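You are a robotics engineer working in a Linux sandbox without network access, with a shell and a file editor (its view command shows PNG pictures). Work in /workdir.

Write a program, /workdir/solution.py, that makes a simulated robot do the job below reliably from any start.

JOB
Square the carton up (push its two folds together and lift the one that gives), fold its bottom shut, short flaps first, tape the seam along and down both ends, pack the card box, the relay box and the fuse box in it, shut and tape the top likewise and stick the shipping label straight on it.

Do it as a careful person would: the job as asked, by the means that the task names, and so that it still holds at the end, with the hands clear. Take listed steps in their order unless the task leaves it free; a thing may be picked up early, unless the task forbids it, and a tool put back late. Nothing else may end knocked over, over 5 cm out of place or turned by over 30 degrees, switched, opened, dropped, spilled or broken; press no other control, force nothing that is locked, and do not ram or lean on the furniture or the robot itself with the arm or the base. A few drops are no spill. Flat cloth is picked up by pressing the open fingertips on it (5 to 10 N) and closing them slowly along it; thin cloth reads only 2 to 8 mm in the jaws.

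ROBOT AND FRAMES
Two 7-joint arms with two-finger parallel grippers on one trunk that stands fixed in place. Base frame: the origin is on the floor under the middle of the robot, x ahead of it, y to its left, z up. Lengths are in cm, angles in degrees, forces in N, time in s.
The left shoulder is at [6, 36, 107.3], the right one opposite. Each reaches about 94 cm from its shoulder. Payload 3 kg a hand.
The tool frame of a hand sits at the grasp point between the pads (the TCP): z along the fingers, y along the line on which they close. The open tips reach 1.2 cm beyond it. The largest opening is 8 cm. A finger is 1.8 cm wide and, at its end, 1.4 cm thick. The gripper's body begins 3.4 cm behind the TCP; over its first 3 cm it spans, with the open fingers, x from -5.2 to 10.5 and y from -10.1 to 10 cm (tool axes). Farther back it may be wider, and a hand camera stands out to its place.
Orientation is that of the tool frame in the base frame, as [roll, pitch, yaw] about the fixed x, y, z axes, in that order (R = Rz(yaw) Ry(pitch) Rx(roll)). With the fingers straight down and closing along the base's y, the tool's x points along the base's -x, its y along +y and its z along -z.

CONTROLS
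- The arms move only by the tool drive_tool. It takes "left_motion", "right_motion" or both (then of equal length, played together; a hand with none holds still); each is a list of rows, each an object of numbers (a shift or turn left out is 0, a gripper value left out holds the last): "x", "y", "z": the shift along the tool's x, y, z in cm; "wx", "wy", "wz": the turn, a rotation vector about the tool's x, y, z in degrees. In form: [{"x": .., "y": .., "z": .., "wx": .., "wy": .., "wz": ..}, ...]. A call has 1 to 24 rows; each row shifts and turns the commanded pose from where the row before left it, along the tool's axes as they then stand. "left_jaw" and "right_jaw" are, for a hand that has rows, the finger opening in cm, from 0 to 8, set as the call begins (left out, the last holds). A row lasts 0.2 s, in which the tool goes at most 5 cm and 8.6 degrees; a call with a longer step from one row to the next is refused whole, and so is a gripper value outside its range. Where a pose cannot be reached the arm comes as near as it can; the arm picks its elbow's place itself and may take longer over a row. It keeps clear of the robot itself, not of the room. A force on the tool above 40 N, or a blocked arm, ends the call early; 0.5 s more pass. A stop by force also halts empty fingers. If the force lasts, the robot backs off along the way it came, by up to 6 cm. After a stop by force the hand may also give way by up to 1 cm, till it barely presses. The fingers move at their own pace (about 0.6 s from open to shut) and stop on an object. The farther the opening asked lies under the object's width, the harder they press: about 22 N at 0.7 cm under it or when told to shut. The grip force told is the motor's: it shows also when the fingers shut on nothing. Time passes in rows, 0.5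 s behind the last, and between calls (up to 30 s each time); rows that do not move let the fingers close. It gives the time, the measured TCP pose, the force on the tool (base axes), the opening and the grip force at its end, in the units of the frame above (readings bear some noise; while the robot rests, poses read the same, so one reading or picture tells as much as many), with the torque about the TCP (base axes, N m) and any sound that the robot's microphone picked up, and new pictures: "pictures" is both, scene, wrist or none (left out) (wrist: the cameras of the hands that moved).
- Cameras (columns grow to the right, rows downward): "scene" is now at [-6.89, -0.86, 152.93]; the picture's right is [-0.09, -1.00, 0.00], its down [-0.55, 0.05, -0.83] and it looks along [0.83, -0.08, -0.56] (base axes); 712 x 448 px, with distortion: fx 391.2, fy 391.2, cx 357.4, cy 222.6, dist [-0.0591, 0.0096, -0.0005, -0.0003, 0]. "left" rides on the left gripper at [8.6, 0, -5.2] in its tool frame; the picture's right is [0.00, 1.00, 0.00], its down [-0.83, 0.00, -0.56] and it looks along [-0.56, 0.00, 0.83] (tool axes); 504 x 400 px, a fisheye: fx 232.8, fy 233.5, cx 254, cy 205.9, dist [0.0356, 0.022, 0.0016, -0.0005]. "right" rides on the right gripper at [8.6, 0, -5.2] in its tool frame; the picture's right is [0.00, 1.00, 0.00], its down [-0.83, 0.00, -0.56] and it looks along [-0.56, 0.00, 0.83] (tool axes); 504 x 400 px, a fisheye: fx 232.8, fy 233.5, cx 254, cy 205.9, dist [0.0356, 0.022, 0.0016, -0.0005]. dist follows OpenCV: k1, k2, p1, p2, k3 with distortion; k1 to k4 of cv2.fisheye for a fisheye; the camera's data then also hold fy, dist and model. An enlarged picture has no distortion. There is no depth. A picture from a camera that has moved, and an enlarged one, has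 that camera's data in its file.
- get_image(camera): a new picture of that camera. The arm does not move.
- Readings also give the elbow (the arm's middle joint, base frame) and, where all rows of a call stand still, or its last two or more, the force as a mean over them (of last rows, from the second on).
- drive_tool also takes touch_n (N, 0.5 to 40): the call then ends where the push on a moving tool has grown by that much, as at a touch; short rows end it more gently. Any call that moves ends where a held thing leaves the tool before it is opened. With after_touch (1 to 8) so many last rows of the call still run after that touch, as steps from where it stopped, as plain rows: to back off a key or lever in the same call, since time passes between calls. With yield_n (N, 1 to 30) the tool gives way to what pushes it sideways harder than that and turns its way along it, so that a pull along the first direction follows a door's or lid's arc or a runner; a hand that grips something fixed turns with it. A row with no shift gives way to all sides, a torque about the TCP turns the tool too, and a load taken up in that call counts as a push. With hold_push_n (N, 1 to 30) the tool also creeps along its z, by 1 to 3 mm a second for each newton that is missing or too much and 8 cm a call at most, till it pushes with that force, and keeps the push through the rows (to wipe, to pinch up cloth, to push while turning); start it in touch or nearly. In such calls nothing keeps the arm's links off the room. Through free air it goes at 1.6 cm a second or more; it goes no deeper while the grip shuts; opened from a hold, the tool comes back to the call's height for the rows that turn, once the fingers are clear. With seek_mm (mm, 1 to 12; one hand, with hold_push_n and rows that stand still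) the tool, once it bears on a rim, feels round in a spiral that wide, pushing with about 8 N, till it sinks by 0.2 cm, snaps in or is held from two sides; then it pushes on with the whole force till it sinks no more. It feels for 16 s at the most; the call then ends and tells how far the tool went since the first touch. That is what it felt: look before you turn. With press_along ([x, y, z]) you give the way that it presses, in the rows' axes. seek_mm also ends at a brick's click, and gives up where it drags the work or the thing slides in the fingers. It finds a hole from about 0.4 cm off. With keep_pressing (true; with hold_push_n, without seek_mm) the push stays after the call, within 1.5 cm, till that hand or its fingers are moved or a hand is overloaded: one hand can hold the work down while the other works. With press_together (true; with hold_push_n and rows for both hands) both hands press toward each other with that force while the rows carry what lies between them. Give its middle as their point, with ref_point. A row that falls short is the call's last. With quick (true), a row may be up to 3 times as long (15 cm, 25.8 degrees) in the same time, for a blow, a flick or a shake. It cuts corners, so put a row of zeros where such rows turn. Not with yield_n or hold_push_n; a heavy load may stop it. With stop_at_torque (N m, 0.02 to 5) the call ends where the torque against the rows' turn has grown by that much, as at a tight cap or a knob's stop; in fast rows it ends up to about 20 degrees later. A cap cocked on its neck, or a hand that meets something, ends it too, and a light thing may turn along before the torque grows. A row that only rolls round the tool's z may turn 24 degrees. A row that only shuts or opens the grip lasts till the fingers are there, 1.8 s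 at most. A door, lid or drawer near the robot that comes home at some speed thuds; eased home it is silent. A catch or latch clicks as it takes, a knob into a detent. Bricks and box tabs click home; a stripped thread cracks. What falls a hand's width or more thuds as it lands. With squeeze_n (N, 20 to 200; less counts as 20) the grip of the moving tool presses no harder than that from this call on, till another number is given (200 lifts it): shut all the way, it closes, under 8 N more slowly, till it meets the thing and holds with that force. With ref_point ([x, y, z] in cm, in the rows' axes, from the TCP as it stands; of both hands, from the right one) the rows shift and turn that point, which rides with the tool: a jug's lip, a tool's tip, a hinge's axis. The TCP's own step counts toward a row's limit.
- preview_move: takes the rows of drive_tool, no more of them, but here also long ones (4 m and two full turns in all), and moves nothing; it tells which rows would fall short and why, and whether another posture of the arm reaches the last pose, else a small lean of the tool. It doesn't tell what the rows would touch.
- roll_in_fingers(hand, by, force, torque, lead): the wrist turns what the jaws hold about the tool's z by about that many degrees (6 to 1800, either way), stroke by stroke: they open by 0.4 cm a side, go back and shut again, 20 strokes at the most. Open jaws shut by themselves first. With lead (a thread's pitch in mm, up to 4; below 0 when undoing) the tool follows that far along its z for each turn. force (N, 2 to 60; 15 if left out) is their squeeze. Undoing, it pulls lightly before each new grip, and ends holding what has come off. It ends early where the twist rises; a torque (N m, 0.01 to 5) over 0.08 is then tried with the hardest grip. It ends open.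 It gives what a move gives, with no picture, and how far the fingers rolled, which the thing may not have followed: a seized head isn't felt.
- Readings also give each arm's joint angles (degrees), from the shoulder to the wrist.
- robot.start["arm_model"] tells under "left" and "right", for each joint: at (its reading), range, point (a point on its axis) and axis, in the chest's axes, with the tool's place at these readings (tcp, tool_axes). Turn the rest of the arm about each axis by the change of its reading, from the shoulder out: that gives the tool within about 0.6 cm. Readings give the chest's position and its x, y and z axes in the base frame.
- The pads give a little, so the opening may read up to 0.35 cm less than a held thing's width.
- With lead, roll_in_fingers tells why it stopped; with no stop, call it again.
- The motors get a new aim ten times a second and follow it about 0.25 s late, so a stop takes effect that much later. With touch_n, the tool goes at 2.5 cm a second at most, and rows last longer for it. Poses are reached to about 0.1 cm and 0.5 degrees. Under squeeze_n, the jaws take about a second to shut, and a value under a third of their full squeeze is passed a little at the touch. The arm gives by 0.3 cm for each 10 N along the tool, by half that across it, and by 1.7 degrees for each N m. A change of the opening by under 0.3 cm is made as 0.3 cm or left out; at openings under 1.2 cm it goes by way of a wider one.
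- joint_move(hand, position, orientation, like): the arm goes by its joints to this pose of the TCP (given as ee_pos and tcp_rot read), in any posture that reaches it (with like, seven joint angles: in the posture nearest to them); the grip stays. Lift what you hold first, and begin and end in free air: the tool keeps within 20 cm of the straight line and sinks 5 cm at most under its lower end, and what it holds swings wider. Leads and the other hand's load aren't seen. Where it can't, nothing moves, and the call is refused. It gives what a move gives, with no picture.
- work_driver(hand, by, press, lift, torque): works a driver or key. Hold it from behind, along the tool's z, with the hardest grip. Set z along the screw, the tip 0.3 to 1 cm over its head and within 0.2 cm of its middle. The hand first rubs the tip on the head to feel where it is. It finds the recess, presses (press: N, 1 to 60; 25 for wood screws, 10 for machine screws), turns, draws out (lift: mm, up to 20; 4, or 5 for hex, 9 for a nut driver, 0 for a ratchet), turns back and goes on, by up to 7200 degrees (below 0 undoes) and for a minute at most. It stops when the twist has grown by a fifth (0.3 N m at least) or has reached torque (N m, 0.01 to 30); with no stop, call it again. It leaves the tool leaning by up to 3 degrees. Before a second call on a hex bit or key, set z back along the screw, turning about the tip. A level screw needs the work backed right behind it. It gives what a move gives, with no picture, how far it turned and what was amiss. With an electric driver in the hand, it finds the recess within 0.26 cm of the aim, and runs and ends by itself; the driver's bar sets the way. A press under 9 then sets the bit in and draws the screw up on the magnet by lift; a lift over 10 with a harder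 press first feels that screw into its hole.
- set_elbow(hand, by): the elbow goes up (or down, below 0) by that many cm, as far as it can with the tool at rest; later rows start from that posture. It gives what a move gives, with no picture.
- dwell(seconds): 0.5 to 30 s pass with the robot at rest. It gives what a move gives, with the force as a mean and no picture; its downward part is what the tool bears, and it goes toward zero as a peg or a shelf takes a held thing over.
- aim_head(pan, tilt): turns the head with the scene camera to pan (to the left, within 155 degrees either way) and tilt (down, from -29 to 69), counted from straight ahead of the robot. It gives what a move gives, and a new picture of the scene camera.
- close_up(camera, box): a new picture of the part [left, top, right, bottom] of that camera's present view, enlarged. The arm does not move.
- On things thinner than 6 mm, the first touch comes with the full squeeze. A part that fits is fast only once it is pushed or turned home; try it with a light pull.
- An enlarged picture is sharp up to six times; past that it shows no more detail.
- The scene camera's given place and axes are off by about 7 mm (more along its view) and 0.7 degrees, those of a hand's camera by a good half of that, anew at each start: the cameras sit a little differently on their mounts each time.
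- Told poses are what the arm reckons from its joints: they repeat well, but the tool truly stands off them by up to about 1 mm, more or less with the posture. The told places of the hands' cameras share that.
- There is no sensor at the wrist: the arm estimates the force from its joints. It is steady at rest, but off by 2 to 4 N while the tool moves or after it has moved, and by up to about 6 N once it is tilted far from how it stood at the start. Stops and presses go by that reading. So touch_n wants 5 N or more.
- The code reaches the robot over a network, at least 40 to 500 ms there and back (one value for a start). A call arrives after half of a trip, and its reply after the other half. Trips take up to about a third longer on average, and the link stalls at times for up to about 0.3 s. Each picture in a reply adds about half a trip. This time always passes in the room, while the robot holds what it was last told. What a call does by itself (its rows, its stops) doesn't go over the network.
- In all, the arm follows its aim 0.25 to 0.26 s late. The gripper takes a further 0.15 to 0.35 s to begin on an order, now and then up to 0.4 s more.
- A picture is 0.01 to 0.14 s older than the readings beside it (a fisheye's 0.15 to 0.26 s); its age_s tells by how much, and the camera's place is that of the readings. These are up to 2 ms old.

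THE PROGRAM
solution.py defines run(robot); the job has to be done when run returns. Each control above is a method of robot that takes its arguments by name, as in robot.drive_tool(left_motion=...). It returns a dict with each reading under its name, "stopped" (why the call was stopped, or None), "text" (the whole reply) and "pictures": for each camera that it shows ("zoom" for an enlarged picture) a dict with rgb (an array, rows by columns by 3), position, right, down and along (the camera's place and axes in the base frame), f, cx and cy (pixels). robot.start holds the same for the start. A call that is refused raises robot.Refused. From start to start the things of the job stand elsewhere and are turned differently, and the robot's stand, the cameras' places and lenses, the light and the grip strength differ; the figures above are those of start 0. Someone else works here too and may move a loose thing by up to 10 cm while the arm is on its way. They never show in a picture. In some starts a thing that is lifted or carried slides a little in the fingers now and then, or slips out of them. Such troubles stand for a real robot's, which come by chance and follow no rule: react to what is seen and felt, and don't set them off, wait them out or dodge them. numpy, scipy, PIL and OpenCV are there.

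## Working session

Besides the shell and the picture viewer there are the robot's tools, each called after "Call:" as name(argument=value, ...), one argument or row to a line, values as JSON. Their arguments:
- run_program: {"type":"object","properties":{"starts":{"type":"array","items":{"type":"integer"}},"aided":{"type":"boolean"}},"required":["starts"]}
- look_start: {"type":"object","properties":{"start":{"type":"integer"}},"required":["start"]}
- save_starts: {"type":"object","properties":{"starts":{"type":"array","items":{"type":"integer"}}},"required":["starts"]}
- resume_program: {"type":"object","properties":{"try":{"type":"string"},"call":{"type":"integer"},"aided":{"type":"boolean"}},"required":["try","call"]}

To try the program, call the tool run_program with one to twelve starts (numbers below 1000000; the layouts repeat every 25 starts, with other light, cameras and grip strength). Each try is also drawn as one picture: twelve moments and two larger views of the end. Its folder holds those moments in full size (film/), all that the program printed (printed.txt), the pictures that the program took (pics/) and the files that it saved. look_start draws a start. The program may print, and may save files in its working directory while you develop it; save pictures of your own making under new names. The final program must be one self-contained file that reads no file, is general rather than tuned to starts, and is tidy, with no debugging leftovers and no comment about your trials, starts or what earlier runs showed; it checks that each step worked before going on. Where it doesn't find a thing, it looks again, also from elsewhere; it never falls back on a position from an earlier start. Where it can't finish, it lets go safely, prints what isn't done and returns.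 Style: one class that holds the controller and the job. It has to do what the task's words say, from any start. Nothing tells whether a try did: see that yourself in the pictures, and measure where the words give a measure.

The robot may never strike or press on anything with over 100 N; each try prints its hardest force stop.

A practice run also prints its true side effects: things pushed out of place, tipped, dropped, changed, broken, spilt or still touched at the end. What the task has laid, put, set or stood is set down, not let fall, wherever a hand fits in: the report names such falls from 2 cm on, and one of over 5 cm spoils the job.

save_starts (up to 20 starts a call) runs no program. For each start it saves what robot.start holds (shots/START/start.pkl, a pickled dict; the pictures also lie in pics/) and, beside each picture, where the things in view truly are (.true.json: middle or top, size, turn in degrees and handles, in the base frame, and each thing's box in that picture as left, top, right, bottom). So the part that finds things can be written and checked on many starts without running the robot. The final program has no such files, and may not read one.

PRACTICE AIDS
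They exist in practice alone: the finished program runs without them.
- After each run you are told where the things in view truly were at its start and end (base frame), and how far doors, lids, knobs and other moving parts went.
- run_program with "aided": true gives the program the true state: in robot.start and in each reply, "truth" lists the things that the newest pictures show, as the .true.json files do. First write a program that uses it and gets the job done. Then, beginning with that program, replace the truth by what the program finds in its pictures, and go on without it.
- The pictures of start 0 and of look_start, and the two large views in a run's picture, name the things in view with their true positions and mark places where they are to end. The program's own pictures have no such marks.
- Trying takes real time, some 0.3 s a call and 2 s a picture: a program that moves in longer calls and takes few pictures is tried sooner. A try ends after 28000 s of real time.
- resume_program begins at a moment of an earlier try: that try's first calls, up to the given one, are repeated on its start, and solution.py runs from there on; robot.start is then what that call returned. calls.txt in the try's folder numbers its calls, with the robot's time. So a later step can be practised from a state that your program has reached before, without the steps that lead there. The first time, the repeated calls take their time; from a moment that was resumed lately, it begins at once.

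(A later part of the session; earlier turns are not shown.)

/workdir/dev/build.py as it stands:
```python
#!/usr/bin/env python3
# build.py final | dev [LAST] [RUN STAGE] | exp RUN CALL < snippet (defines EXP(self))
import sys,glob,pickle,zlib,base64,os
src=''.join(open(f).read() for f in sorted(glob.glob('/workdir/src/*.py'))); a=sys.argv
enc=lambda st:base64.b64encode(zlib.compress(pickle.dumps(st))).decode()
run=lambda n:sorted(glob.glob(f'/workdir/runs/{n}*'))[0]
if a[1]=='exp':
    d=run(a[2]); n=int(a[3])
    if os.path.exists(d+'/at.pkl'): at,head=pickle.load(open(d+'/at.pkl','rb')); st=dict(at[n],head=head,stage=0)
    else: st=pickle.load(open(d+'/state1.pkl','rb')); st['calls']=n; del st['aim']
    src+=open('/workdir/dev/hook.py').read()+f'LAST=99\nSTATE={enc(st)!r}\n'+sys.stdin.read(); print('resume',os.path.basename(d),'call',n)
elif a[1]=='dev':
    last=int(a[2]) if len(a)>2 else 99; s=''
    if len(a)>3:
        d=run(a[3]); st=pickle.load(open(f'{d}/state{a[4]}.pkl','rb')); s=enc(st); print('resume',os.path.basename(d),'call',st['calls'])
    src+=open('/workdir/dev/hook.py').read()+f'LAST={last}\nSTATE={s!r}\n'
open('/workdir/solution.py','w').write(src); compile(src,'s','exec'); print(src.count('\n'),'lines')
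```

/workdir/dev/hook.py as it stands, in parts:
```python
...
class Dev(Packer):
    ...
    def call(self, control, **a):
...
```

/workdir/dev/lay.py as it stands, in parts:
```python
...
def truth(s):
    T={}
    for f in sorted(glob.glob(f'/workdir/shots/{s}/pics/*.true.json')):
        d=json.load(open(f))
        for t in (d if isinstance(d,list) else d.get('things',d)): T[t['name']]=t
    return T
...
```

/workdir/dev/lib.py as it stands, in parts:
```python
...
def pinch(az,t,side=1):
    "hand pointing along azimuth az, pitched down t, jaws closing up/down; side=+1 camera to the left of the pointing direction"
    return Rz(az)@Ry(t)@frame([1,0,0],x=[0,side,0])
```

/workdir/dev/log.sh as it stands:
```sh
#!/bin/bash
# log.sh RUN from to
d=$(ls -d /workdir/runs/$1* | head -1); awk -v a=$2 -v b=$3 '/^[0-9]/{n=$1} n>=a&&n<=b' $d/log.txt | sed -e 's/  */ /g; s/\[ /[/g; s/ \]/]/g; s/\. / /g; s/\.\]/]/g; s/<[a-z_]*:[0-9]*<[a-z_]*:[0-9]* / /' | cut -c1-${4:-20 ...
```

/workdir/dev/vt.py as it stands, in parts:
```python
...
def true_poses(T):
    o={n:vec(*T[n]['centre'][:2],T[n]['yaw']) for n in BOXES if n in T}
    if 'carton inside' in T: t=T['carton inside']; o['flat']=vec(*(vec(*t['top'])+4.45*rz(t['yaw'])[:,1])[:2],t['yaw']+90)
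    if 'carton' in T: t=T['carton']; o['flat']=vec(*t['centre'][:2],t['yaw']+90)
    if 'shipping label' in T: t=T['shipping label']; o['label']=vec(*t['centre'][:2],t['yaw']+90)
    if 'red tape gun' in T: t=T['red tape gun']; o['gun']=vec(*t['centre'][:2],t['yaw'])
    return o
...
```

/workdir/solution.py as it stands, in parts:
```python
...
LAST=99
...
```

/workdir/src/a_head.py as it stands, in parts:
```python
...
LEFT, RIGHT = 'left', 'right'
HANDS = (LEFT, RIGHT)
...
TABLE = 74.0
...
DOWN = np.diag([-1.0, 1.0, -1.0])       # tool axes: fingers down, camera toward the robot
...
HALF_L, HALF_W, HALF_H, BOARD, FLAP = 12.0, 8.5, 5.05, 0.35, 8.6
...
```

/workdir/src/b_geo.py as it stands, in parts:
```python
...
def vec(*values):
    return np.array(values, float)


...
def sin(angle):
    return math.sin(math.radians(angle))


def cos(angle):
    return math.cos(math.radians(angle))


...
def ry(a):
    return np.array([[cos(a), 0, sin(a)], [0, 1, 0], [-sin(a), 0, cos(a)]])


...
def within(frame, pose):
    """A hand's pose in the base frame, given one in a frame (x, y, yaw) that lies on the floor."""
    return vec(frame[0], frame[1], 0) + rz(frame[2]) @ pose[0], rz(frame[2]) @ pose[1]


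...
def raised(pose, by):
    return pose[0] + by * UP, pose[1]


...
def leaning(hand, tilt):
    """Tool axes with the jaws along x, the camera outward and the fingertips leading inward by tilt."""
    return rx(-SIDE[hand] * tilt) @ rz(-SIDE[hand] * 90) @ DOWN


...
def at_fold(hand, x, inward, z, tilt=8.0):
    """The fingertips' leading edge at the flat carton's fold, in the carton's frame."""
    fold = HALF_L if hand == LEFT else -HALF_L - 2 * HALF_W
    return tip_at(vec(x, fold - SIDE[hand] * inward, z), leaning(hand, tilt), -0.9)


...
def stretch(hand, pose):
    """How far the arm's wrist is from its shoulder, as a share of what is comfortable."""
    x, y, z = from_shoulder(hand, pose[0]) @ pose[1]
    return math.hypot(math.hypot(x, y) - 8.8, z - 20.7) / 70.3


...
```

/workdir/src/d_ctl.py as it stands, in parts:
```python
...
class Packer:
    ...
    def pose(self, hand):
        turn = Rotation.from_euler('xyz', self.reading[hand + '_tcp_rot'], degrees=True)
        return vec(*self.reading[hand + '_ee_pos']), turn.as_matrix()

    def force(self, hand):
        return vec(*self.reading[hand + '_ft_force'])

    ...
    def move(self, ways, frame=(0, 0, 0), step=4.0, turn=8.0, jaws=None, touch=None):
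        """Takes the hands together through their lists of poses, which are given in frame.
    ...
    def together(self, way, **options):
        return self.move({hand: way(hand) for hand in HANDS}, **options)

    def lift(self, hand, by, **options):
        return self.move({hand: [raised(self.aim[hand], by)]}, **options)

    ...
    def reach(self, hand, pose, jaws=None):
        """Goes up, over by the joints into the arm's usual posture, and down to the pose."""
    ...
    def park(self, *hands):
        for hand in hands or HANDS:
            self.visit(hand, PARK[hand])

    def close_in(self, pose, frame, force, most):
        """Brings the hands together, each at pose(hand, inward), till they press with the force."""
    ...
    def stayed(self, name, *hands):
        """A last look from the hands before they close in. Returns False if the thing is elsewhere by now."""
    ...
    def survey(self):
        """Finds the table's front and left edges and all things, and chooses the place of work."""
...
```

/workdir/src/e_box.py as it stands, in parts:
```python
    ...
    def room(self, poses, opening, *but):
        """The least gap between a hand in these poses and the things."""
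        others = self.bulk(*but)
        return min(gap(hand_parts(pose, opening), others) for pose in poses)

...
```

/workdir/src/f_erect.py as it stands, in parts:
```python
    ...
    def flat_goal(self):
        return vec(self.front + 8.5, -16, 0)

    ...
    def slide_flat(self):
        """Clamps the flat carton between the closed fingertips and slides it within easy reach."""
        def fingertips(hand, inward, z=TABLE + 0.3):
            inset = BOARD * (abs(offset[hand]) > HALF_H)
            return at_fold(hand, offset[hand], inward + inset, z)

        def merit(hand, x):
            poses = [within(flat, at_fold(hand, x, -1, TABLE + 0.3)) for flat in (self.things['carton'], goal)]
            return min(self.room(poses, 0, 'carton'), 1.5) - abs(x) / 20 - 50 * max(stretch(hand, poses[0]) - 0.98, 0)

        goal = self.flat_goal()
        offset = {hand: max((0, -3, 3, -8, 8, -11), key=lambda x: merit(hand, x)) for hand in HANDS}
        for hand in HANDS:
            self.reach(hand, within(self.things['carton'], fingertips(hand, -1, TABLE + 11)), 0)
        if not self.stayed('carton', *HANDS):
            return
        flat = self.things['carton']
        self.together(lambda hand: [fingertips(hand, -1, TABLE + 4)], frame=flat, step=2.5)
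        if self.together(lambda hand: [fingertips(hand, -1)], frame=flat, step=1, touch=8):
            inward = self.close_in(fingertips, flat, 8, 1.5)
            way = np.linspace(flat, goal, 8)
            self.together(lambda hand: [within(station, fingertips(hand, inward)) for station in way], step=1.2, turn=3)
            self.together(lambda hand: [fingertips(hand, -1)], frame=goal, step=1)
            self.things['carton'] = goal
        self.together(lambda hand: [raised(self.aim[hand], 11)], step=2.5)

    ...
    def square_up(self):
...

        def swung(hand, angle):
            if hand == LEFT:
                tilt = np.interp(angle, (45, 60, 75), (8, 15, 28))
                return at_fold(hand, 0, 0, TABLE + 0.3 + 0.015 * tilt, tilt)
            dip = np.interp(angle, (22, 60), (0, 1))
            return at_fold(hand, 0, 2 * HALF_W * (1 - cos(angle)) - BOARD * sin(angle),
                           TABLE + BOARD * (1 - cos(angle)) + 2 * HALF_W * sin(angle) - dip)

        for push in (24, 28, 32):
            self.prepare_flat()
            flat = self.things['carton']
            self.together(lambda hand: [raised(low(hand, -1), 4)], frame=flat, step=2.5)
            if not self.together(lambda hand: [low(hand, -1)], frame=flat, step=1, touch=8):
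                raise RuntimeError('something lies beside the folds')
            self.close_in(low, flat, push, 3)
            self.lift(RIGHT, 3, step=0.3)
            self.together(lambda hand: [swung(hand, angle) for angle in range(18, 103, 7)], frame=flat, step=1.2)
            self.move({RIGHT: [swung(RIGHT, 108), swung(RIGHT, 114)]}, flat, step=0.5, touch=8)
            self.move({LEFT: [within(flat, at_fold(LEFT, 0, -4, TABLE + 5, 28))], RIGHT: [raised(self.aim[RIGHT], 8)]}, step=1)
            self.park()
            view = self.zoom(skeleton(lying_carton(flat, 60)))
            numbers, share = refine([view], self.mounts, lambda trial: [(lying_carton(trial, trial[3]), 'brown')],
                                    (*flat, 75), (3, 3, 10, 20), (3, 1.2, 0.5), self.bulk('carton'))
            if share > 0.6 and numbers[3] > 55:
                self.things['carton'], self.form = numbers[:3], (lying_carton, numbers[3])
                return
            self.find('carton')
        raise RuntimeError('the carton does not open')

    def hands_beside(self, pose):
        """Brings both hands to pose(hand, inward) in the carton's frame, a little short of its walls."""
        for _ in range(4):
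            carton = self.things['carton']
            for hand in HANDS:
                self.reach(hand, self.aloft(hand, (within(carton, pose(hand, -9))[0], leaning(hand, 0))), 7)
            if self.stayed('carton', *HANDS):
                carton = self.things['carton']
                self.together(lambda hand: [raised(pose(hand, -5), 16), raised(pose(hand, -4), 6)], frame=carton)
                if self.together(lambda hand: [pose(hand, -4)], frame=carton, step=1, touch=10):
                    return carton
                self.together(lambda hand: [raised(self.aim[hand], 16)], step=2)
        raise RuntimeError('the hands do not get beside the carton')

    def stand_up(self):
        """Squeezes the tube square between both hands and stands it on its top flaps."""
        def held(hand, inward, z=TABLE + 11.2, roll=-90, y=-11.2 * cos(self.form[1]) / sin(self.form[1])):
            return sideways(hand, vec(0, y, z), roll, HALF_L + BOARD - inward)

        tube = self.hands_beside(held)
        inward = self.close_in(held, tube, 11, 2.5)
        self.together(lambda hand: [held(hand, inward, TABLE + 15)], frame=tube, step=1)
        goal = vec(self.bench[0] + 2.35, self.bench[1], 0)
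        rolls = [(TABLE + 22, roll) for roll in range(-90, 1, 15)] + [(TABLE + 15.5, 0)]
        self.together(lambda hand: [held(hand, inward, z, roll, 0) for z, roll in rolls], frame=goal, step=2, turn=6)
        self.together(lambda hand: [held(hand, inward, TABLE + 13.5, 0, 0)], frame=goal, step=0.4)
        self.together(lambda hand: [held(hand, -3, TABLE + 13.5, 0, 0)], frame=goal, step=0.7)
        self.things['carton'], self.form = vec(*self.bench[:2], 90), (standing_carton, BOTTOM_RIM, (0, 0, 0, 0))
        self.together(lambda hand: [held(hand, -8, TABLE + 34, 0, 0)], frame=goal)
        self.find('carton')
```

Call:
resume_program(
  try="045_start0",
  call=119,
  aided=true,
)

```text
start 0: the program ran to its end; ended at 215 s after 38 calls; force stops 0; side effects: none; picture: runs/046_start0/film.png
truly, at the start (base frame, cm): card box middle [64.8, 27.5, 75.8], turned 29.0 degrees; carton inside top [72.0, -17.6, 82.8], turned -99.0 degrees; relay box middle [69.8, 1.3, 75.4], turned -180.0 degrees; fuse box middle [68.4, 10.9, 75.6], turned 76.0 degrees; shipping label middle [84.0, 4.9, 81.5], turned -79.0 degrees; carton back bottom flap middle [64.4, -33.5, 75.2], turned to 0.0 degrees (shut 90.0, open 0.0); carton front bottom flap middle [67.1, -16.8, 74.2], turned to 0.0 degrees (shut 90.0, open 0.0); carton right bottom flap middle [64.2, -37.0, 74.5], turned to -0.0 degrees (shut 90.0, open 0.0); carton left bottom flap middle [68.1, -13.3, 74.9], turned to 0.0 degrees (shut 90.0, open 0.0); carton back wall middle [73.6, -35.0, 75.2], turned to 178.0 degrees (shut 90.0, open 0.0); carton left wall middle [77.0, -14.8, 74.9], turned to 2.0 degrees (shut 90.0, open 0.0); label feeder middle [86.5, 5.4, 77.7], turned -79.0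 degrees
truly, at the end (base frame, cm): carton middle [62.2, -17.9, 74.2], turned -89.0 degrees; card box middle [64.8, 27.5, 75.8], turned 29.0 degrees; carton inside top [57.7, -18.0, 82.8], turned -89.0 degrees; relay box middle [74.4, 20.9, 75.4], turned 180.0 degrees; fuse box middle [62.5, 14.9, 75.6], turned 0.0 degrees; shipping label middle [84.0, 4.9, 81.5], turned -79.0 degrees; carton left wall middle [61.9, -6.8, 82.8], turned to 82.5 degrees (shut 90.0, open 0.0); carton left top flap middle [70.9, -6.6, 82.8], turned to 0.0 degrees (shut 90.0, open 0.0); carton left bottom flap middle [53.0, -7.0, 82.8], turned to 0.1 degrees (shut 90.0, open 0.0); carton right wall middle [62.5, -31.2, 82.8], turned to 82.5 degrees (shut 90.0, open 0.0); carton back wall middle [62.3, -20.1, 91.4], turned to 97.5 degrees (shut 90.0, open 0.0); carton right top flap middle [71.5, -30.9, 82.8], turned to -0.0 degrees (shut 90.0, open 0.0); carton right bottom flap middle [53.5, -31.4, 82.8], turned to -0.0 degrees (shut 90.0, open 0.0); carton front top flap middle [71.6, -17.7, 74.2], turned to 0.1 degrees (shut 90.0, open 0.0); carton front bottom flap middle [52.8, -18.1, 74.2], turned to 0.0 degrees (shut 90.0, open 0.0); carton back top flap middle [71.6, -19.8, 91.4], turned to 0.0 degrees (shut 90.0, open 0.0)
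truly, parts that move: carton back bottom flap turns from 90 (shut) to 0 (open) degrees: 0 at the start, 0 to 0 on the way, 0 at the end; carton front bottom flap turns from 90 (shut) to 0 (open) degrees: 0 at the start, 0 to 0 on the way, 0 at the end; carton right bottom flap turns from 90 (shut) to 0 (open) degrees: -0 at the start, -0 to -0 on the way, -0 at the end; carton left bottom flap turns from 90 (shut) to 0 (open) degrees: 0 at the start, 0 to 0.1 on the way, 0.1 at the end; carton back wall turns from 90 (shut) to 0 (open) degrees: 178 at the start, 45 to 178 on the way, 97.5 at the end; carton left wall turns from 90 (shut) to 0 (open) degrees: 2 at the start, 2 to 135 on the way, 82.5 at the end; carton back top flap turns from 90 (shut) to 0 (open) degrees: 0 at the start, 0 to 0 on the way, 0 at the end; carton front top flap turns from 90 (shut) to 0 (open) degrees: 0 at the start, 0 to 0.1 on the way, 0.1 at the end
.] | [ 63.1 -29.5  92.4] F[ 2. -4. 14.] bw=84 lb=0 rb=-0 bb=0 fb=0 lw=96 rw=96 lt=0 bt=0 ft=0 [62.4, -17.9, 74.4] -88.0
95 [61.8  3.7 77.4] F[-1. -1. -2.] | [ 63.  -27.2  92. ] F[3. 0. 9.] bw=77 lb=0 rb=-0 bb=0 fb=0 lw=103 rw=103 lt=0 bt=0 ft=0 [62.3, -18.0, 74.2] -88.0
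102 [62.1 11.2 79.4] F[ 2. -2. -1.] | [ 62.9 -25.2  91.6] F[2. 0. 2.] bw=70 rb=-0 bb=0 lb=0 fb=0 lw=110 bt=0 lt=0 ft=0 [62.3, -18.0, 74.2] -88.0
109 [62.1 11.2 79.4] F[ 2. -2. -1.] | [ 62.9 -24.2  91.2] F[0. 2. 6.] bw=66 rb=-0 bb=0 lb=0 lw=114 rw=114 rt=-0 bt=0 lt=0 ft=0 [62.3, -18.0, 74.2] -88.0
116 [62.1 11.2 79.4] F[ 2. -2. -1.] | [ 62.9 -22.3  90.2] F[-1.  0.  4.] bw=59 rb=-0 lb=0 bb=0 lw=121 rw=121 rt=-0 lt=0 bt=0 ft=0 [62.3, -18.0, 74.2] -88.0
123 [62.1 11.2 79.4] F[ 2. -2. -0.] | [ 62.8 -20.5  89.2] F[2. 0. 2.] bw=53 rb=-0 lb=0 bb=0 lw=127 rw=127 rt=-0 lt=0 bt=0 ft=0 [62.2, -17.9, 74.2] -89.0
130 [62.1 11.2 79.4] F[ 2. -2. -0.] | [ 62.8 -18.9  88.1] F[ 1. -0.  2.] bw=46 rb=-0 lb=0 bb=0 lw=134 rw=134 rt=-0 lt=0 bt=0 ft=0 [62.2, -17.8, 74.3] -89.0
135 [62.1 11.2 79.4] F[ 2. -2. -1.] | [ 63.  -18.1  87.7] F[ 2. -6. 12.] bw=45 rb=-0 lb=0 bb=0 lw=135 rw=135 rt=-0 lt=0 bt=0 ft=0 [62.1, -17.2, 74.2] -89.0
139 [62.1 11.1 79.4] F[ 2. -2. -1.] | [ 63.2 -17.8  87.7] F[ -1. -16.  26.] bw=45 rb=-0 lb=0 bb=0 lw=135 rw=135 rt=-0 lt=0 bt=0 ft=0 [62.1, -16.8, 74.2] -89.0
130 [62.1 11.2 79.4] F[ 2. -2. -0.] | [ 62.8 -18.8  88.1] F[ 0.  3. -0.] bw=48 rb=-0 lb=0 bb=0 lw=132 rw=132 rt=-0 lt=0 bt=0 ft=0 [62.1, -16.9, 74.2] -89.0
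120 [62.1 11.2 79.4] F[ 2. -2. -1.] | [ 62.8 -21.3  89.7] F[ 2.  1. -1.] bw=58 rb=-0 lb=0 bb=0 lw=122 rw=122 rt=-0 lt=0 bt=0 ft=0 [62.1, -16.9, 74.2] -89.0
105 [62.1 11.2 79.4] F[ 2. -2. -0.] | [ 62.9 -25.3  91.2] F[ 1.  1. -1.] bw=72 rb=-0 lb=0 bb=0 fb=0 lw=108 rw=108 lt=0 bt=0 ft=0 [62.1, -16.9, 74.2] -89.0
90 [62.4  0.5 75.9] F[-1. -1. -1.] | [ 63.  -29.5  91.8] F[1. 1. 0.] bw=87 lb=0 rb=-0 bb=0 fb=0 lw=93 rw=93 lt=0 bt=0 ft=0 [62.1, -16.9, 74.2] -89.0
80 [62.5 -2.7 75.5] F[2. 3. 0.] | [ 63.1 -32.3  91.4] F[ 2. -1.  1.] bw=94 lb=0 rb=-0 bb=0 fb=0 lw=86 rw=86 lt=0 bt=0 ft=0 [62.2, -17.9, 74.2] -89.0
70 [62.4 -2.9 75.4] F[ 1. -0.  1.] | [ 63.1 -35.   90.5] F[3. 3. 0.] bw=98 lb=0 rb=-0 bb=0 fb=0 lw=82 rw=82 lt=0 ft=0 bt=0 [62.2, -17.9, 74.2] -89.0
 [62.4 -2.9 75.4] F[ 2. -2.  2.] | [ 63.2 -35.   96.5] F[ 2.  3. -0.] bw=98 lb=0 rb=-0 fb=0 bb=0 lw=82 rw=82 lt=0 ft=0 bt=0 [62.2, -17.9, 74.2] -89.0
== 1 exp: call 157 t 215 real 51 bw=98 lb=0 rb=-0 fb=0 bb=0 lw=82 rw=82 lt=0 ft=0 bt=0
```

```bash
cd /workdir; head -5 runs/046_start0/printed.txt
```

```text
60 [62.2 -3.1 75.4] F[ 2. 20. -1.] | [ 63.5 -37.3  90.3] F[ -0. -13.  21.] bw=118 lb=0 rb=-0 bb=0 fb=0 lw=62 rw=62 lt=0 bt=0 ft=0 [62.4, -16.3, 74.3] -88.0
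74 [62.3 -3.  75.5] F[ 0. 22. -0.] | [ 63.3 -33.8  91.7] F[  0. -13.  16.] bw=104 lb=0 rb=-0 bb=0 fb=0 lw=76 rw=76 lt=0 bt=0 ft=0 [62.5, -16.3, 74.5] -88.0
81 [62.4 -2.8 75.5] F[ 0. 20. -2.] | [ 63.3 -31.8  92.3] F[  2. -11.  16.] bw=94 lb=0 rb=-0 bb=0 fb=0 lw=86 rw=86 lt=0 bt=0 ft=0 [62.5, -17.4, 74.4] -88.0
88 [62.2 -2.1 75.5] F[-0.  8.  0.] | [ 63.1 -29.5  92.4] F[ 2. -4. 14.] bw=84 lb=0 rb=-0 bb=0 fb=0 lw=96 rw=96 lt=0 bt=0 ft=0 [62.4, -17.9, 74.4] -88.0
95 [61.8  3.7 77.4] F[-1. -1. -2.] | [ 63.  -27.2  92. ] F[3. 0. 9.] bw=77 lb=0 rb=-0 bb=0 fb=0 lw=103 rw=103 lt=0 bt=0 ft=0 [62.3, -18.0, 74.2] -88.0
```

```bash
cd /workdir; python3 - <<'E'
p='/workdir/src/f_erect.py'; s=open(p).read()
i=s.index('        def swung('); j=s.index('        for push in')
s=s[:i]+'''        def swung(hand, angle):
            if hand == LEFT:
                tilt, back = np.interp(angle, (45, 75), (8, 20)), np.interp(angle, (30, 60, 88, 102), (0, 0.4, 0.8, 13))
                return at_fold(hand, 0, -back, TABLE + 0.3 + 0.015 * tilt + np.interp(angle, (88, 102), (0, 5)), tilt)
            radius = 2 * HALF_W - np.interp(angle, (22, 45, 80, 100), (0, 0.3, 0.3, 0.6))
            return at_fold(hand, 0, 2 * HALF_W - radius * cos(angle) - BOARD * sin(angle),
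                           TABLE + BOARD * (1 - cos(angle)) + radius * sin(angle))

'''+s[j:]
i=s.index('            self.move({RIGHT: [swung(RIGHT, 108)'); j=s.index('            self.park()\n            view')
s=s[:i]+'''            # Folded card springs back: bend it on to its stop, then let it come back slowly.
            self.move({RIGHT: [swung(RIGHT, angle) for angle in (109, 116, 123)]}, flat, step=1.2)
            self.move({RIGHT: [swung(RIGHT, angle) for angle in (130, 137, 144)]}, flat, step=0.5, touch=12)
            self.move({RIGHT: [swung(RIGHT, angle) for angle in range(123, 66, -7)]}, flat, step=0.5, touch=10)
            self.lift(RIGHT, 6, step=1.5)
'''+s[j:]
s=s.replace("if share > 0.6 and numbers[3] > 55:","if share > 0.6 and numbers[3] > 58:")
# same offset for both hands
i=s.index('        def fingertips('); j=s.index('        for hand in HANDS:\n            self.reach(hand, within(self.things[\'carton\'], fingertips')
s=s[:i]+'''        def fingertips(hand, inward, z=TABLE + 0.3):
            return at_fold(hand, offset, inward + BOARD * (abs(offset) > HALF_H), z)

        def merit(x, hand):
            poses = [within(flat, at_fold(hand, x, -1, TABLE + 0.3)) for flat in (self.things['carton'], goal)]
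            return min(self.room(poses, 0, 'carton'), 1) - abs(x) / 20 - 50 * max(stretch(hand, poses[0]) - 0.99, 0)

        goal = self.flat_goal()
        offset = max((0, -3, 3, -8, 8, -11), key=lambda x: min(merit(x, hand) for hand in HANDS))
'''+s[j:]
s=s.replace("self.close_in(fingertips, flat, 8, 1.5)","self.close_in(fingertips, flat, 10, 1.5)")
s=s.replace('''    def hands_beside(self, pose):''','''    def hands_beside(self, pose, jaws):''').replace("leaning(hand, 0))), 7)","leaning(hand, 0))), jaws)")
s=s.replace('''        tube = self.hands_beside(held)
''','''        tube = self.hands_beside(held, np.interp(self.form[1], (60, 72), (4, 7)))
''')
open(p,'w').write(s)
E
dev/build.py dev 99 045 1
```

```text
resume 045_start0 call 29
989 lines
```

Call:
resume_program(
  try="045_start0",
  call=29,
  aided=true,
)

```text
start 0: the program ran to its end; ended at 284 s after 126 calls; force stops 0; side effects: none; picture: runs/047_start0/film.png
truly, at the start (base frame, cm): card box middle [64.8, 27.5, 75.8], turned 29.0 degrees; carton inside top [72.0, -17.6, 82.8], turned -99.0 degrees; relay box middle [69.8, 1.3, 75.4], turned -180.0 degrees; fuse box middle [68.4, 10.9, 75.6], turned 76.0 degrees; shipping label middle [84.0, 4.9, 81.5], turned -79.0 degrees; carton back bottom flap middle [64.4, -33.5, 75.2], turned to 0.0 degrees (shut 90.0, open 0.0); carton front bottom flap middle [67.1, -16.8, 74.2], turned to 0.0 degrees (shut 90.0, open 0.0); carton right bottom flap middle [64.2, -37.0, 74.5], turned to -0.0 degrees (shut 90.0, open 0.0); carton left bottom flap middle [68.1, -13.3, 74.9], turned to 0.0 degrees (shut 90.0, open 0.0); carton back wall middle [73.6, -35.0, 75.2], turned to 178.0 degrees (shut 90.0, open 0.0);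 carton left wall middle [77.0, -14.8, 74.9], turned to 2.0 degrees (shut 90.0, open 0.0); label feeder middle [86.5, 5.4, 77.7], turned -79.0 degrees
truly, at the end (base frame, cm): carton middle [59.0, -20.0, 87.6], turned -90.0 degrees; card box middle [64.8, 27.5, 75.8], turned 29.0 degrees; carton inside top [67.7, -20.0, 92.1], turned -90.0 degrees; relay box middle [74.4, 21.0, 75.4], turned -180.0 degrees; fuse box middle [62.5, 14.9, 75.6], turned 0.0 degrees; shipping label middle [84.0, 4.9, 81.5], turned -79.0 degrees; carton right bottom flap middle [67.6, -32.1, 96.6], turned to 0.6 degrees (shut 90.0, open 0.0); carton right wall middle [67.7, -32.2, 87.6], turned to 90.1 degrees (shut 90.0, open 0.0)
truly, parts that move: carton back bottom flap turns from 90 (shut) to 0 (open) degrees: 0 at the start, -0.3 to 0 on the way, -0.2 at the end; carton front bottom flap turns from 90 (shut) to 0 (open) degrees: 0 at the start, -0.1 to 0.1 on the way, 0.1 at the end; carton right bottom flap turns from 90 (shut) to 0 (open) degrees: -0 at the start, -0 to 0.6 on the way, 0.6 at the end; carton left bottom flap turns from 90 (shut) to 0 (open) degrees: 0 at the start, 0 to 0.1 on the way, 0.1 at the end; carton back wall turns from 90 (shut) to 0 (open) degrees: 178 at the start, 46.2 to 178 on the way, 89.9 at the end; carton left wall turns from 90 (shut) to 0 (open) degrees: 2 at the start, 2 to 133.8 on the way, 90.1 at the end; carton back top flap turns from 90 (shut) to 0 (open) degrees: 0 at the start, 0 to 0.4 on the way, 0.4 at the end; carton front top flap turns from 90 (shut) to 0 (open) degrees: 0 at the start, 0 to 0.1 on the way, 0.1 at the end
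   fit relay box l [69.78  1.34 -0.1 ] 1.00 err [-0.   0.  -0.1]
   fit relay box l [74.37 20.98 -0.11] 1.00 err [-0.  -0.  -0.1]
   fit fuse box l [68.34 10.81 75.44] 1.00 err [-0.1 -0.1 -0.6]
   fit fuse box l [62.36 14.91  0.14] 1.00 err [-0.1  0.   0.1]
   fit carton l+r [ 76.35 -18.35  -9.59] 1.00 err [-0.  -0.  -0.6]
   fit carton l+r [ 64.03 -16.28  -1.18] 1.00 err [-0.1 -0.1 -0.2]
   fit square_up s [ 64.   -17.65  -1.2   31.55] 0.38 
   fit carton s [ 63.99 -17.47  -1.07] 1.00 err [-0.1  0.  -0.1]
   fit carton l+r [ 64.07 -17.56  -1.23] 1.00 err [-0.  -0.1 -0.2]
  #123 square_up:867 stopped in row 10 (right hand): the force on the tool changed by as much as was asked; the commanded pose now 
   fit square_up s [ 63.7  -18.63  -1.85  76.96] 1.00 
== 1 square the carton up: call 131 t 236 real 148 bw=104 lb=0 fb=0 bb=-0 rb=1 lw=76 rw=76 lt=0 ft=0 bt=0 rt=-0
   fit carton l+r [ 63.85 -18.57  -1.62] 1.00 err [ 0.   0.  -0.6]
   fit carton s [ 67.53 -20.    89.1 ] 0.95 err [-0.1 -0.  -0.9]
== 2 stand it upside down: call 155 t 284 real 42 bw=90 lb=0 fb=0 bb=-0 rb=1 lw=90 rw=90 lt=0 ft=0 bt=0 rt=-0
```

```bash
cd /workdir; dev/log.sh 047 84 101 170;  dev/log.sh 047 113 126 170; dev/log.sh 047 139 152 170
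```

```text
84 d square_up:859 l [64.3 -2.3 79.4] F[-1 -0 -1] M[0.01, -0.22, 0.03] w4.96 | r [63.4 -47.3 80.1] F[1 2 1] M[-0.37, 0.22, 0.17] w4.99
85 d square_up:860 l [64.4 -2.2 75.4] F[-0 2 -0] M[-0.12, 0.17, 0.15] w4.96 | r [63.4 -47.3 76.2] F[1 1 2] M[-0.34, 0.31, 0.24] w4.99
86 d close_in:577<square_up:862 l [64.3 -3.3 75.4] F[1 3 0] M[-0.27, 0.14, 0.02] w4.96 | r [63.4 -46.3 76.2] F[1 0 2] M[-0.19, 0.08, 0.27] w4.99
87 d close_in:577<square_up:862 l [64.4 -3.3 75.4] F[-2 12 3] M[-0.09, 0.03, -0.02] w4.96 | r [63.4 -46.3 76.3] F[1 -8 0] M[-0.45, 0.27, 0.21] w4.99
88 d close_in:577<square_up:862 l [64.5 -3.4 75.4] F[-1 24 3] M[-0.07, 0.24, -0.21] w4.96 | r [63.4 -46.3 76.3] F[1 -20 -1] M[-0.41, -0.01, 0.08] w4.99
89 d close_in:577<square_up:862 l [64.5 -3.4 75.4] F[-4 27 6] M[-0.08, 0.05, -0.2] w4.96 | r [63.4 -46.3 76.4] F[2 -22 -1] M[-0.44, 0.17, 0.14] w4.99
90 d lift:533<square_up:863 r [63.4 -45 79.2] F[1 2 -1] M[-0.19, 0.28, 0.01] w4.99
91 d square_up:864 l [64.4 -0.2 76.3] F[-1 -1 -1] M[0.07, -0.03, 0.1] w4.96 | r [63.7 -29.6 92] F[1 0 0] M[-0.19, 0.2, 0.15] w4.99
92 d square_up:864 l [64.6 10 80.5] F[-0 -1 -2] M[-0.07, 0.11, 0.07] w4.96 | r [63.8 -26.2 91.5] F[-0 0 0] M[-0.18, -0.02, 0.2] w4.99
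93 d square_up:866 r [63.9 -20.6 89.4] F[1 0 -0] M[-0.11, 0.27, 0.14] w4.99
94 d square_up:867 r [64 -16.2 85.3] F[1 1 2] M[0.04, 0.2, 0.09] w4.99
95 d square_up:868 r [63.8 -25.1 91.2] F[2 3 -1] M[-0.47, 0.3, 0.08] w4.99
96 d square_up:868 r [63.7 -34.7 91.2] F[1 2 0] M[-0.32, 0.16, -0.1] w4.99
97 d square_up:868 r [63.6 -36.2 90.6] F[2 3 -1] M[-0.42, 0.27, 0.08] w4.99
98 d lift:533<square_up:869 r [63.7 -36.2 96.6] F[1 2 0] M[-0.33, 0.17, 0.1] w4.99
99 d reach:550 l [64.5 9.9 100.1] F[1 -2 -1] M[0.31, 0.2, 0.11] w4.96
100 j reach:552 l [42 52 110] F[2 -0 -3] M[0.15, 0.16, 0.25] w4.96
101 d reach:550 r [63.6 -36.2 100] F[3 2 0] M[-0.3, 0.49, 0.25] w4.99
113 d square_up:859 l [64.4 -3.5 79.4] F[-0 -2 -2] M[0.23, -0.02, 0.22] w4.96 | r [63.4 -48.6 80.1] F[2 1 0] M[-0.23, 0.27, 0.21] w4.99
114 d square_up:860 l [64.4 -3.5 75.4] F[1 -0 0] M[0.21, 0.03, 0.09] w4.96 | r [63.4 -48.6 76.2] F[0 1 1] M[-0.24, 0.28, 0.28] w4.99
115 d close_in:577<square_up:862 l [64.4 -4.5 75.4] F[-0 -1 -0] M[0.31, 0.03, 0.07] w4.96 | r [63.4 -47.6 76.2] F[1 -1 1] M[-0.11, 0.12, 0.09] w4.99
116 d close_in:577<square_up:862 l [64.6 -4.6 75.3] F[-1 10 1] M[0.24, 0.07, 0.13] w4.96 | r [63.4 -47.6 76.2] F[1 -10 0] M[-0.41, 0.26, 0.29] w4.99
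117 d close_in:577<square_up:862 l [64.7 -4.7 75.3] F[-1 20 1] M[0.37, 0.23, -0.02] w4.96 | r [63.4 -47.6 76.3] F[-1 -20 2] M[-0.42, 0.07, 0.38] w4.99
118 d close_in:577<square_up:862 l [64.7 -4.7 75.3] F[-1 28 3] M[0.37, 0.05, -0.09] w5.02 | r [63.3 -47.6 76.4] F[0 -26 3] M[-0.52, 0.24, 0.32] w4.99
119 d lift:533<square_up:863 r [63.4 -47.1 79.5] F[2 -21 2] M[-0.32, 0.35, 0.36] w4.99
120 d square_up:864 l [64.4 -1.6 76.3] F[-1 -0 -1] M[0.04, 0.08, 0.06] w4.96 | r [63.8 -30.9 92.4] F[2 -1 8] M[-0.12, 0.33, 0.17] w4.99
121 d square_up:864 l [64.6 8.6 80.4] F[1 -0 -2] M[0.04, 0.14, -0.02] w4.96 | r [63.9 -27.4 92.1] F[1 1 10] M[-0.07, 0.03, -0.02] w5.02
122 d square_up:866 r [64 -21.6 89.8] F[5 5 9] M[-0.23, 0.32, 0.1] w4.99
123 d square_up:867 r [64 -19.4 88] F[2 2 5] M[-0.15, 0.33, 0.13] w4.99
 > stopped in row 10 (right hand): the force on the tool changed by as much as was asked; the commanded pose now lies on the row's line, as far along as the tool got
124 d square_up:868 r [63.8 -29 91.5] F[0 2 -2] M[-0.24, 0.18, 0.09] w4.99
125 d square_up:868 r [63.6 -37.8 90.4] F[2 3 -1] M[-0.44, 0.21, 0.15] w4.99
126 d lift:533<square_up:869 r [63.6 -37.8 96.4] F[1 2 1] M[-0.24, 0.26, 0.11] w4.99
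140 d hands_beside:888<stand_up:899 l [64.3 -3.6 91.2] F[1 -2 -1] M[-0.16, 0.22, 0.11] w6.97 | r [63.2 -38.8 91.1] F[4 6 3] M[-0.36, 0.24, 0.8] w7.01
141 d hands_beside:889<stand_up:899 l [64.2 -3.7 85.2] F[1 0 0] M[-0.07, 0.19, 0.12] w6.97 | r [63.3 -38.8 85.2] F[2 5 1] M[-0.06, 0.33, 0.58] w7.01
142 d close_in:577<stand_up:900 l [64.2 -7.4 85.3] F[-1 5 -2] M[-0.22, 0.28, 0.42] w6.94 | r [63.4 -34.8 85.2] F[1 3 5] M[-0.33, 0.33, 0.57] w7.04
143 d close_in:577<stand_up:900 l [64.3 -7.6 85.2] F[-3 12 -1] M[-0.26, 0.26, 0.36] w6.91 | r [63.4 -34.7 85.2] F[3 -2 4] M[-0.23, 0.35, 0.83] w7.04
144 d close_in:577<stand_up:900 l [64.3 -7.6 85.2] F[-2 15 -1] M[-0.37, 0.31, 0.31] w6.91 | r [63.4 -34.7 85.2] F[3 -5 5] M[-0.24, 0.32, 0.83] w7.04
145 d stand_up:901 l [64.3 -7.6 88.8] F[-0 10 -3] M[-0.38, 0.23, 0.04] w6.91 | r [63.4 -34.7 88.9] F[1 -6 1] M[-0.1, 0.37, 0.59] w7.04
146 d stand_up:904 l [70.3 -6.5 94.3] F[1 10 -1] M[-0.17, 0.16, -0.15] w6.94 | r [70 -33.6 94.3] F[4 -6 3] M[-0.4, 0.35, 0.89] w7.01
147 d stand_up:904 l [70.3 -6.4 89.4] F[-2 11 -2] M[-0.31, 0.37, 0.24] w6.94 | r [70 -33.5 89.4] F[2 -7 3] M[-0.28, 0.27, 0.86] w7.01
148 d stand_up:905 l [70.3 -6.4 87.6] F[1 11 2] M[-0.13, 0.1, -0.04] w6.94 | r [70 -33.5 87.6] F[3 -4 6] M[-0.45, 0.29, 0.93] w7.01
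149 d stand_up:906 l [70 -3.4 87.6] F[1 -2 -4] M[-0.61, 0.12, -0.03] w6.97 | r [70.1 -36.6 87.5] F[3 6 1] M[-0.09, 0.44, 0.58] w7.01
150 d stand_up:908 l [70 1.6 108] F[1 -0 -2] M[-0.39, 0.09, 0.07] w6.97 | r [70.1 -41.5 108] F[2 7 2] M[-0.32, 0.41, 0.71] w7.01
151 d reach:550 l [70.1 1.6 110.4] F[1 -0 -1] M[-0.31, 0.21, 0.03] w6.97
152 j reach:552 l [42 52 110.3] F[1 -3 -2] M[0.35, 0.2, 0.03] w6.97
```

```bash
cd /workdir; dev/build.py exp 047 83 <<'E'
def EXP(self):
    def lw():
        self.T.clear(); self.call('get_image',camera=RIGHT); return [t['now'] for n,t in self.T.items() if n.endswith('wall')][:1]
    for z,push,tilt in ((1.05,24,8),(.9,24,8),(.75,24,8),(1.2,24,8),(1.05,18,8),(.9,18,8),(1.05,24,4),(1.05,24,14),(.9,24,14)):
        low=lambda hand,inward: at_fold(hand,0,inward,TABLE+(0.3 if hand==LEFT else z),8 if hand==LEFT else tilt)
        flat=self.things['carton']
        self.together(lambda hand:[raised(low(hand,-1),4),low(hand,-1)],frame=flat,step=2)
        self.close_in(low,flat,push,3); o=[(lw(),self.pose(RIGHT)[0][2],self.force(RIGHT)[1:].round())]
        for d in (.3,.4,1.3):
            self.lift(RIGHT,d,step=.3); o.append((lw(),self.force(RIGHT)[1:].round()))
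        print(z,push,tilt,str(o).replace('array','').replace('np.float64',''))
        if self.force(RIGHT)[1]<-8: self.lift(RIGHT,-2,step=.4)
        self.together(lambda hand:[low(hand,-2) if self.force(RIGHT)[1]<-8 else raised(self.aim[hand],1),raised(low(hand,-2),11)],frame=flat,step=2) if self.force(RIGHT)[1]<-8 else self.together(lambda hand:[raised(self.aim[hand],10)])
        self.stayed('carton',*HANDS)
E
```

```text
resume 047_start0 call 83
1003 lines
```

Call:
resume_program(
  try="047_start0",
  call=83,
  aided=true,
)

```text
start 0: the program ran to its end; ended at 196 s after 60 calls; force stops 0; side effects: sp carton is still touched; sp carton back is still touched; sp carton left is still touched; picture: runs/048_start0/film.png
truly, at the start (base frame, cm): card box middle [64.8, 27.5, 75.8], turned 29.0 degrees; carton inside top [72.0, -17.6, 82.8], turned -99.0 degrees; relay box middle [69.8, 1.3, 75.4], turned -180.0 degrees; fuse box middle [68.4, 10.9, 75.6], turned 76.0 degrees; shipping label middle [84.0, 4.9, 81.5], turned -79.0 degrees; carton back bottom flap middle [64.4, -33.5, 75.2], turned to 0.0 degrees (shut 90.0, open 0.0); carton front bottom flap middle [67.1, -16.8, 74.2], turned to 0.0 degrees (shut 90.0, open 0.0); carton right bottom flap middle [64.2, -37.0, 74.5], turned to -0.0 degrees (shut 90.0, open 0.0); carton left bottom flap middle [68.1, -13.3, 74.9], turned to 0.0 degrees (shut 90.0, open 0.0); carton back wall middle [73.6, -35.0, 75.2], turned to 178.0 degrees (shut 90.0, open 0.0); carton left wall middle [77.0, -14.8, 74.9], turned to 2.0 degrees (shut 90.0, open 0.0); label feeder middle [86.5, 5.4, 77.7], turned -79.0 degrees
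truly, at the end (base frame, cm): carton middle [63.8, -18.4, 74.2], turned -90.0 degrees; card box middle [64.8, 27.5, 75.8], turned 29.0 degrees; carton inside top [59.3, -18.4, 82.9], turned -90.0 degrees; relay box middle [74.4, 21.0, 75.4], turned -180.0 degrees; fuse box middle [62.5, 14.9, 75.6], turned 0.0 degrees; shipping label middle [84.0, 4.9, 81.5], turned -79.0 degrees; carton right wall middle [63.7, -38.9, 74.5], turned to 2.0 degrees (shut 90.0, open 0.0); carton back wall middle [63.8, -35.4, 75.1], turned to 178.0 degrees (shut 90.0, open 0.0); carton left wall middle [63.8, -14.9, 74.9], turned to 2.0 degrees (shut 90.0, open 0.0); carton right bottom flap middle [54.7, -38.9, 74.5], turned to 0.6 degrees (shut 90.0, open 0.0); carton right top flap middle [72.7, -39.0, 74.5], turned to -0.0 degrees (shut 90.0, open 0.0); carton back bottom flap middle [54.4, -35.4, 75.2], turned to -0.3 degrees (shut 90.0, open 0.0); carton back top flap middle [73.1, -35.4, 75.1], turned to 0.0 degrees (shut 90.0, open 0.0); carton left top flap middle [72.8, -14.9, 74.9], turned to 0.0 degrees (shut 90.0, open 0.0); carton left bottom flap middle [54.8, -14.9, 74.9], turned to 0.1 degrees (shut 90.0, open 0.0); carton front top flap middle [73.2, -18.5, 74.2], turned to 0.1 degrees (shut 90.0, open 0.0)
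truly, parts that move: carton back bottom flap turns from 90 (shut) to 0 (open) degrees: 0 at the start, -0.3 to 0 on the way, -0.3 at the end; carton front bottom flap turns from 90 (shut) to 0 (open) degrees: 0 at the start, -0.1 to 0 on the way, 0 at the end; carton right bottom flap turns from 90 (shut) to 0 (open) degrees: -0 at the start, -0 to 0.6 on the way, 0.6 at the end; carton left bottom flap turns from 90 (shut) to 0 (open) degrees: 0 at the start, 0 to 0.1 on the way, 0.1 at the end; carton back wall turns from 90 (shut) to 0 (open) degrees: 178 at the start, 169.8 to 178 on the way, 178 at the end; carton left wall turns from 90 (shut) to 0 (open) degrees: 2 at the start, 2 to 10.2 on the way, 2 at the end; carton left top flap turns from 90 (shut) to 0 (open) degrees: 0 at the start, 0 to 0 on the way, 0 at the end; carton front top flap turns from 90 (shut) to 0 (open) degrees: 0 at the start, 0 to 0.1 on the way, 0.1 at the end
1.05 24 8 [([3.1], (76.35), ([-22.,  -0.])), ([4.1], ([-23.,  -1.])), ([5.5], ([-22.,   1.])), ([10.2], ([-18.,   0.]))]
   fit carton l+r [ 63.79 -16.05  -0.16] 1.00 err [-0.  -0.1 -0.2]
0.9 24 8 [([2.8], (76.26), ([-23.,  -0.])), ([3.7], ([-24.,   2.])), ([5.1], ([-21.,   2.])), ([9.8], ([-21.,   3.]))]
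   fit carton l+r [ 63.75 -16.15  -0.32] 1.00 err [-0.  -0.  -0.3]
0.75 24 8 [([2.4], (76.15), ([-22.,  -0.])), ([3.4], ([-21.,  -2.])), ([4.8], ([-21.,   0.])), ([9.6], ([-18.,  -0.]))]
   fit carton l+r [ 63.79 -16.19  -0.22] 1.00 err [-0.   0.  -0.2]
FAILED exp RuntimeError('the carton is not between the hands') [('work', 976), ('<lambda>', 974), ('EXP', 997), ('close_in', 581)]
bw=178 lb=0 rb=1 bb=-0 fb=0 lw=2 rw=2 lt=0 rt=-0 ft=0 bt=0
```

```bash
cd /workdir
cd dev; python3 - <<'E'
from vt import *
import lay,lib
for s in sv.STARTS:
    D,T=sv.survey(s); tp=true_poses(T)
    if 'gun' in tp:
        g=within(tp['gun'],(vec(-5,-1.7,77.1),ry(-20)@DOWN)); print(s,tp['gun'],'%.3f'%stretch(RIGHT,g),end=' | ')
print()
for s in range(25):
    t=lay.truth(s)['shipping label']; p=vec(*t['centre'][:2],t['yaw']+90)
    g=within(p,(vec(-5.5,3.3,81.6),lib.pinch(-60,30,-1))); print(s,p,'%.2f'%stretch(LEFT,g),end=' | ')
E
```

```text
0 [ 86.2 -62.    0. ] 0.947 | 1 [ 75.7 -65.6  10. ] 0.853 | 4 [ 80.8 -56.4   0. ] 0.850 | 6 [ 85.  -61.6 -13. ] 0.916 | 7 [ 78.3 -54.3  32. ] 0.865 | 9 [ 75.7 -70.6  10. ] 0.888 | 13 [ 75.6 -65.8   2. ] 0.838 | 14 [ 85.8 -62.2  24. ] 0.986 | 16 [ 86.5 -65.6  24. ] 1.016 | 17 [ 88.  -67.1  19. ] 1.033 | 22 [ 77.1 -62.4   5. ] 0.841 | 19 [ 79.4 -69.   22. ] 0.947 | 
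0 [84.   4.9 11. ] 0.84 | 1 [86.8  1.   0. ] 0.91 | 2 [86.3  7.1 13. ] 0.86 | 3 [86.8  6.   0. ] 0.89 | 4 [ 89.8   4.4 -28. ] 1.04 | 5 [89.2  6.  -8. ] 0.94 | 6 [88.3  2.1 35. ] 0.93 | 7 [ 85.8  13.7 -11. ] 0.89 | 8 [86.8 -3.4 -8. ] 0.95 | 9 [86.8 -4.   0. ] 0.93 | 10 [86.8 11.   0. ] 0.88 | 11 [89.2  9.4 20. ] 0.89 | 12 [86.8  6.   0. ] 0.89 | 13 [ 86.2  -3.9 -10. ] 0.95 | 14 [ 82.9   9.6 -10. ] 0.86 | 15 [86.8  1.   0. ] 0.91 | 16 [88.6 -2.7  1. ] 0.95 | 17 [85.8 -2.3  1. ] 0.91 | 18 [88.8 -3.1 20. ] 0.95 | 19 [86.6 -4.7 20. ] 0.93 | 20 [86.8  6.   0. ] 0.89 | 21 [85.  11.4  7. ] 0.84 | 22 [88.   7.9 10. ] 0.88 | 23 [88.  -3.7 18. ] 0.94 | 24 [ 88.4  10.6 -11. ] 0.93 | 
```

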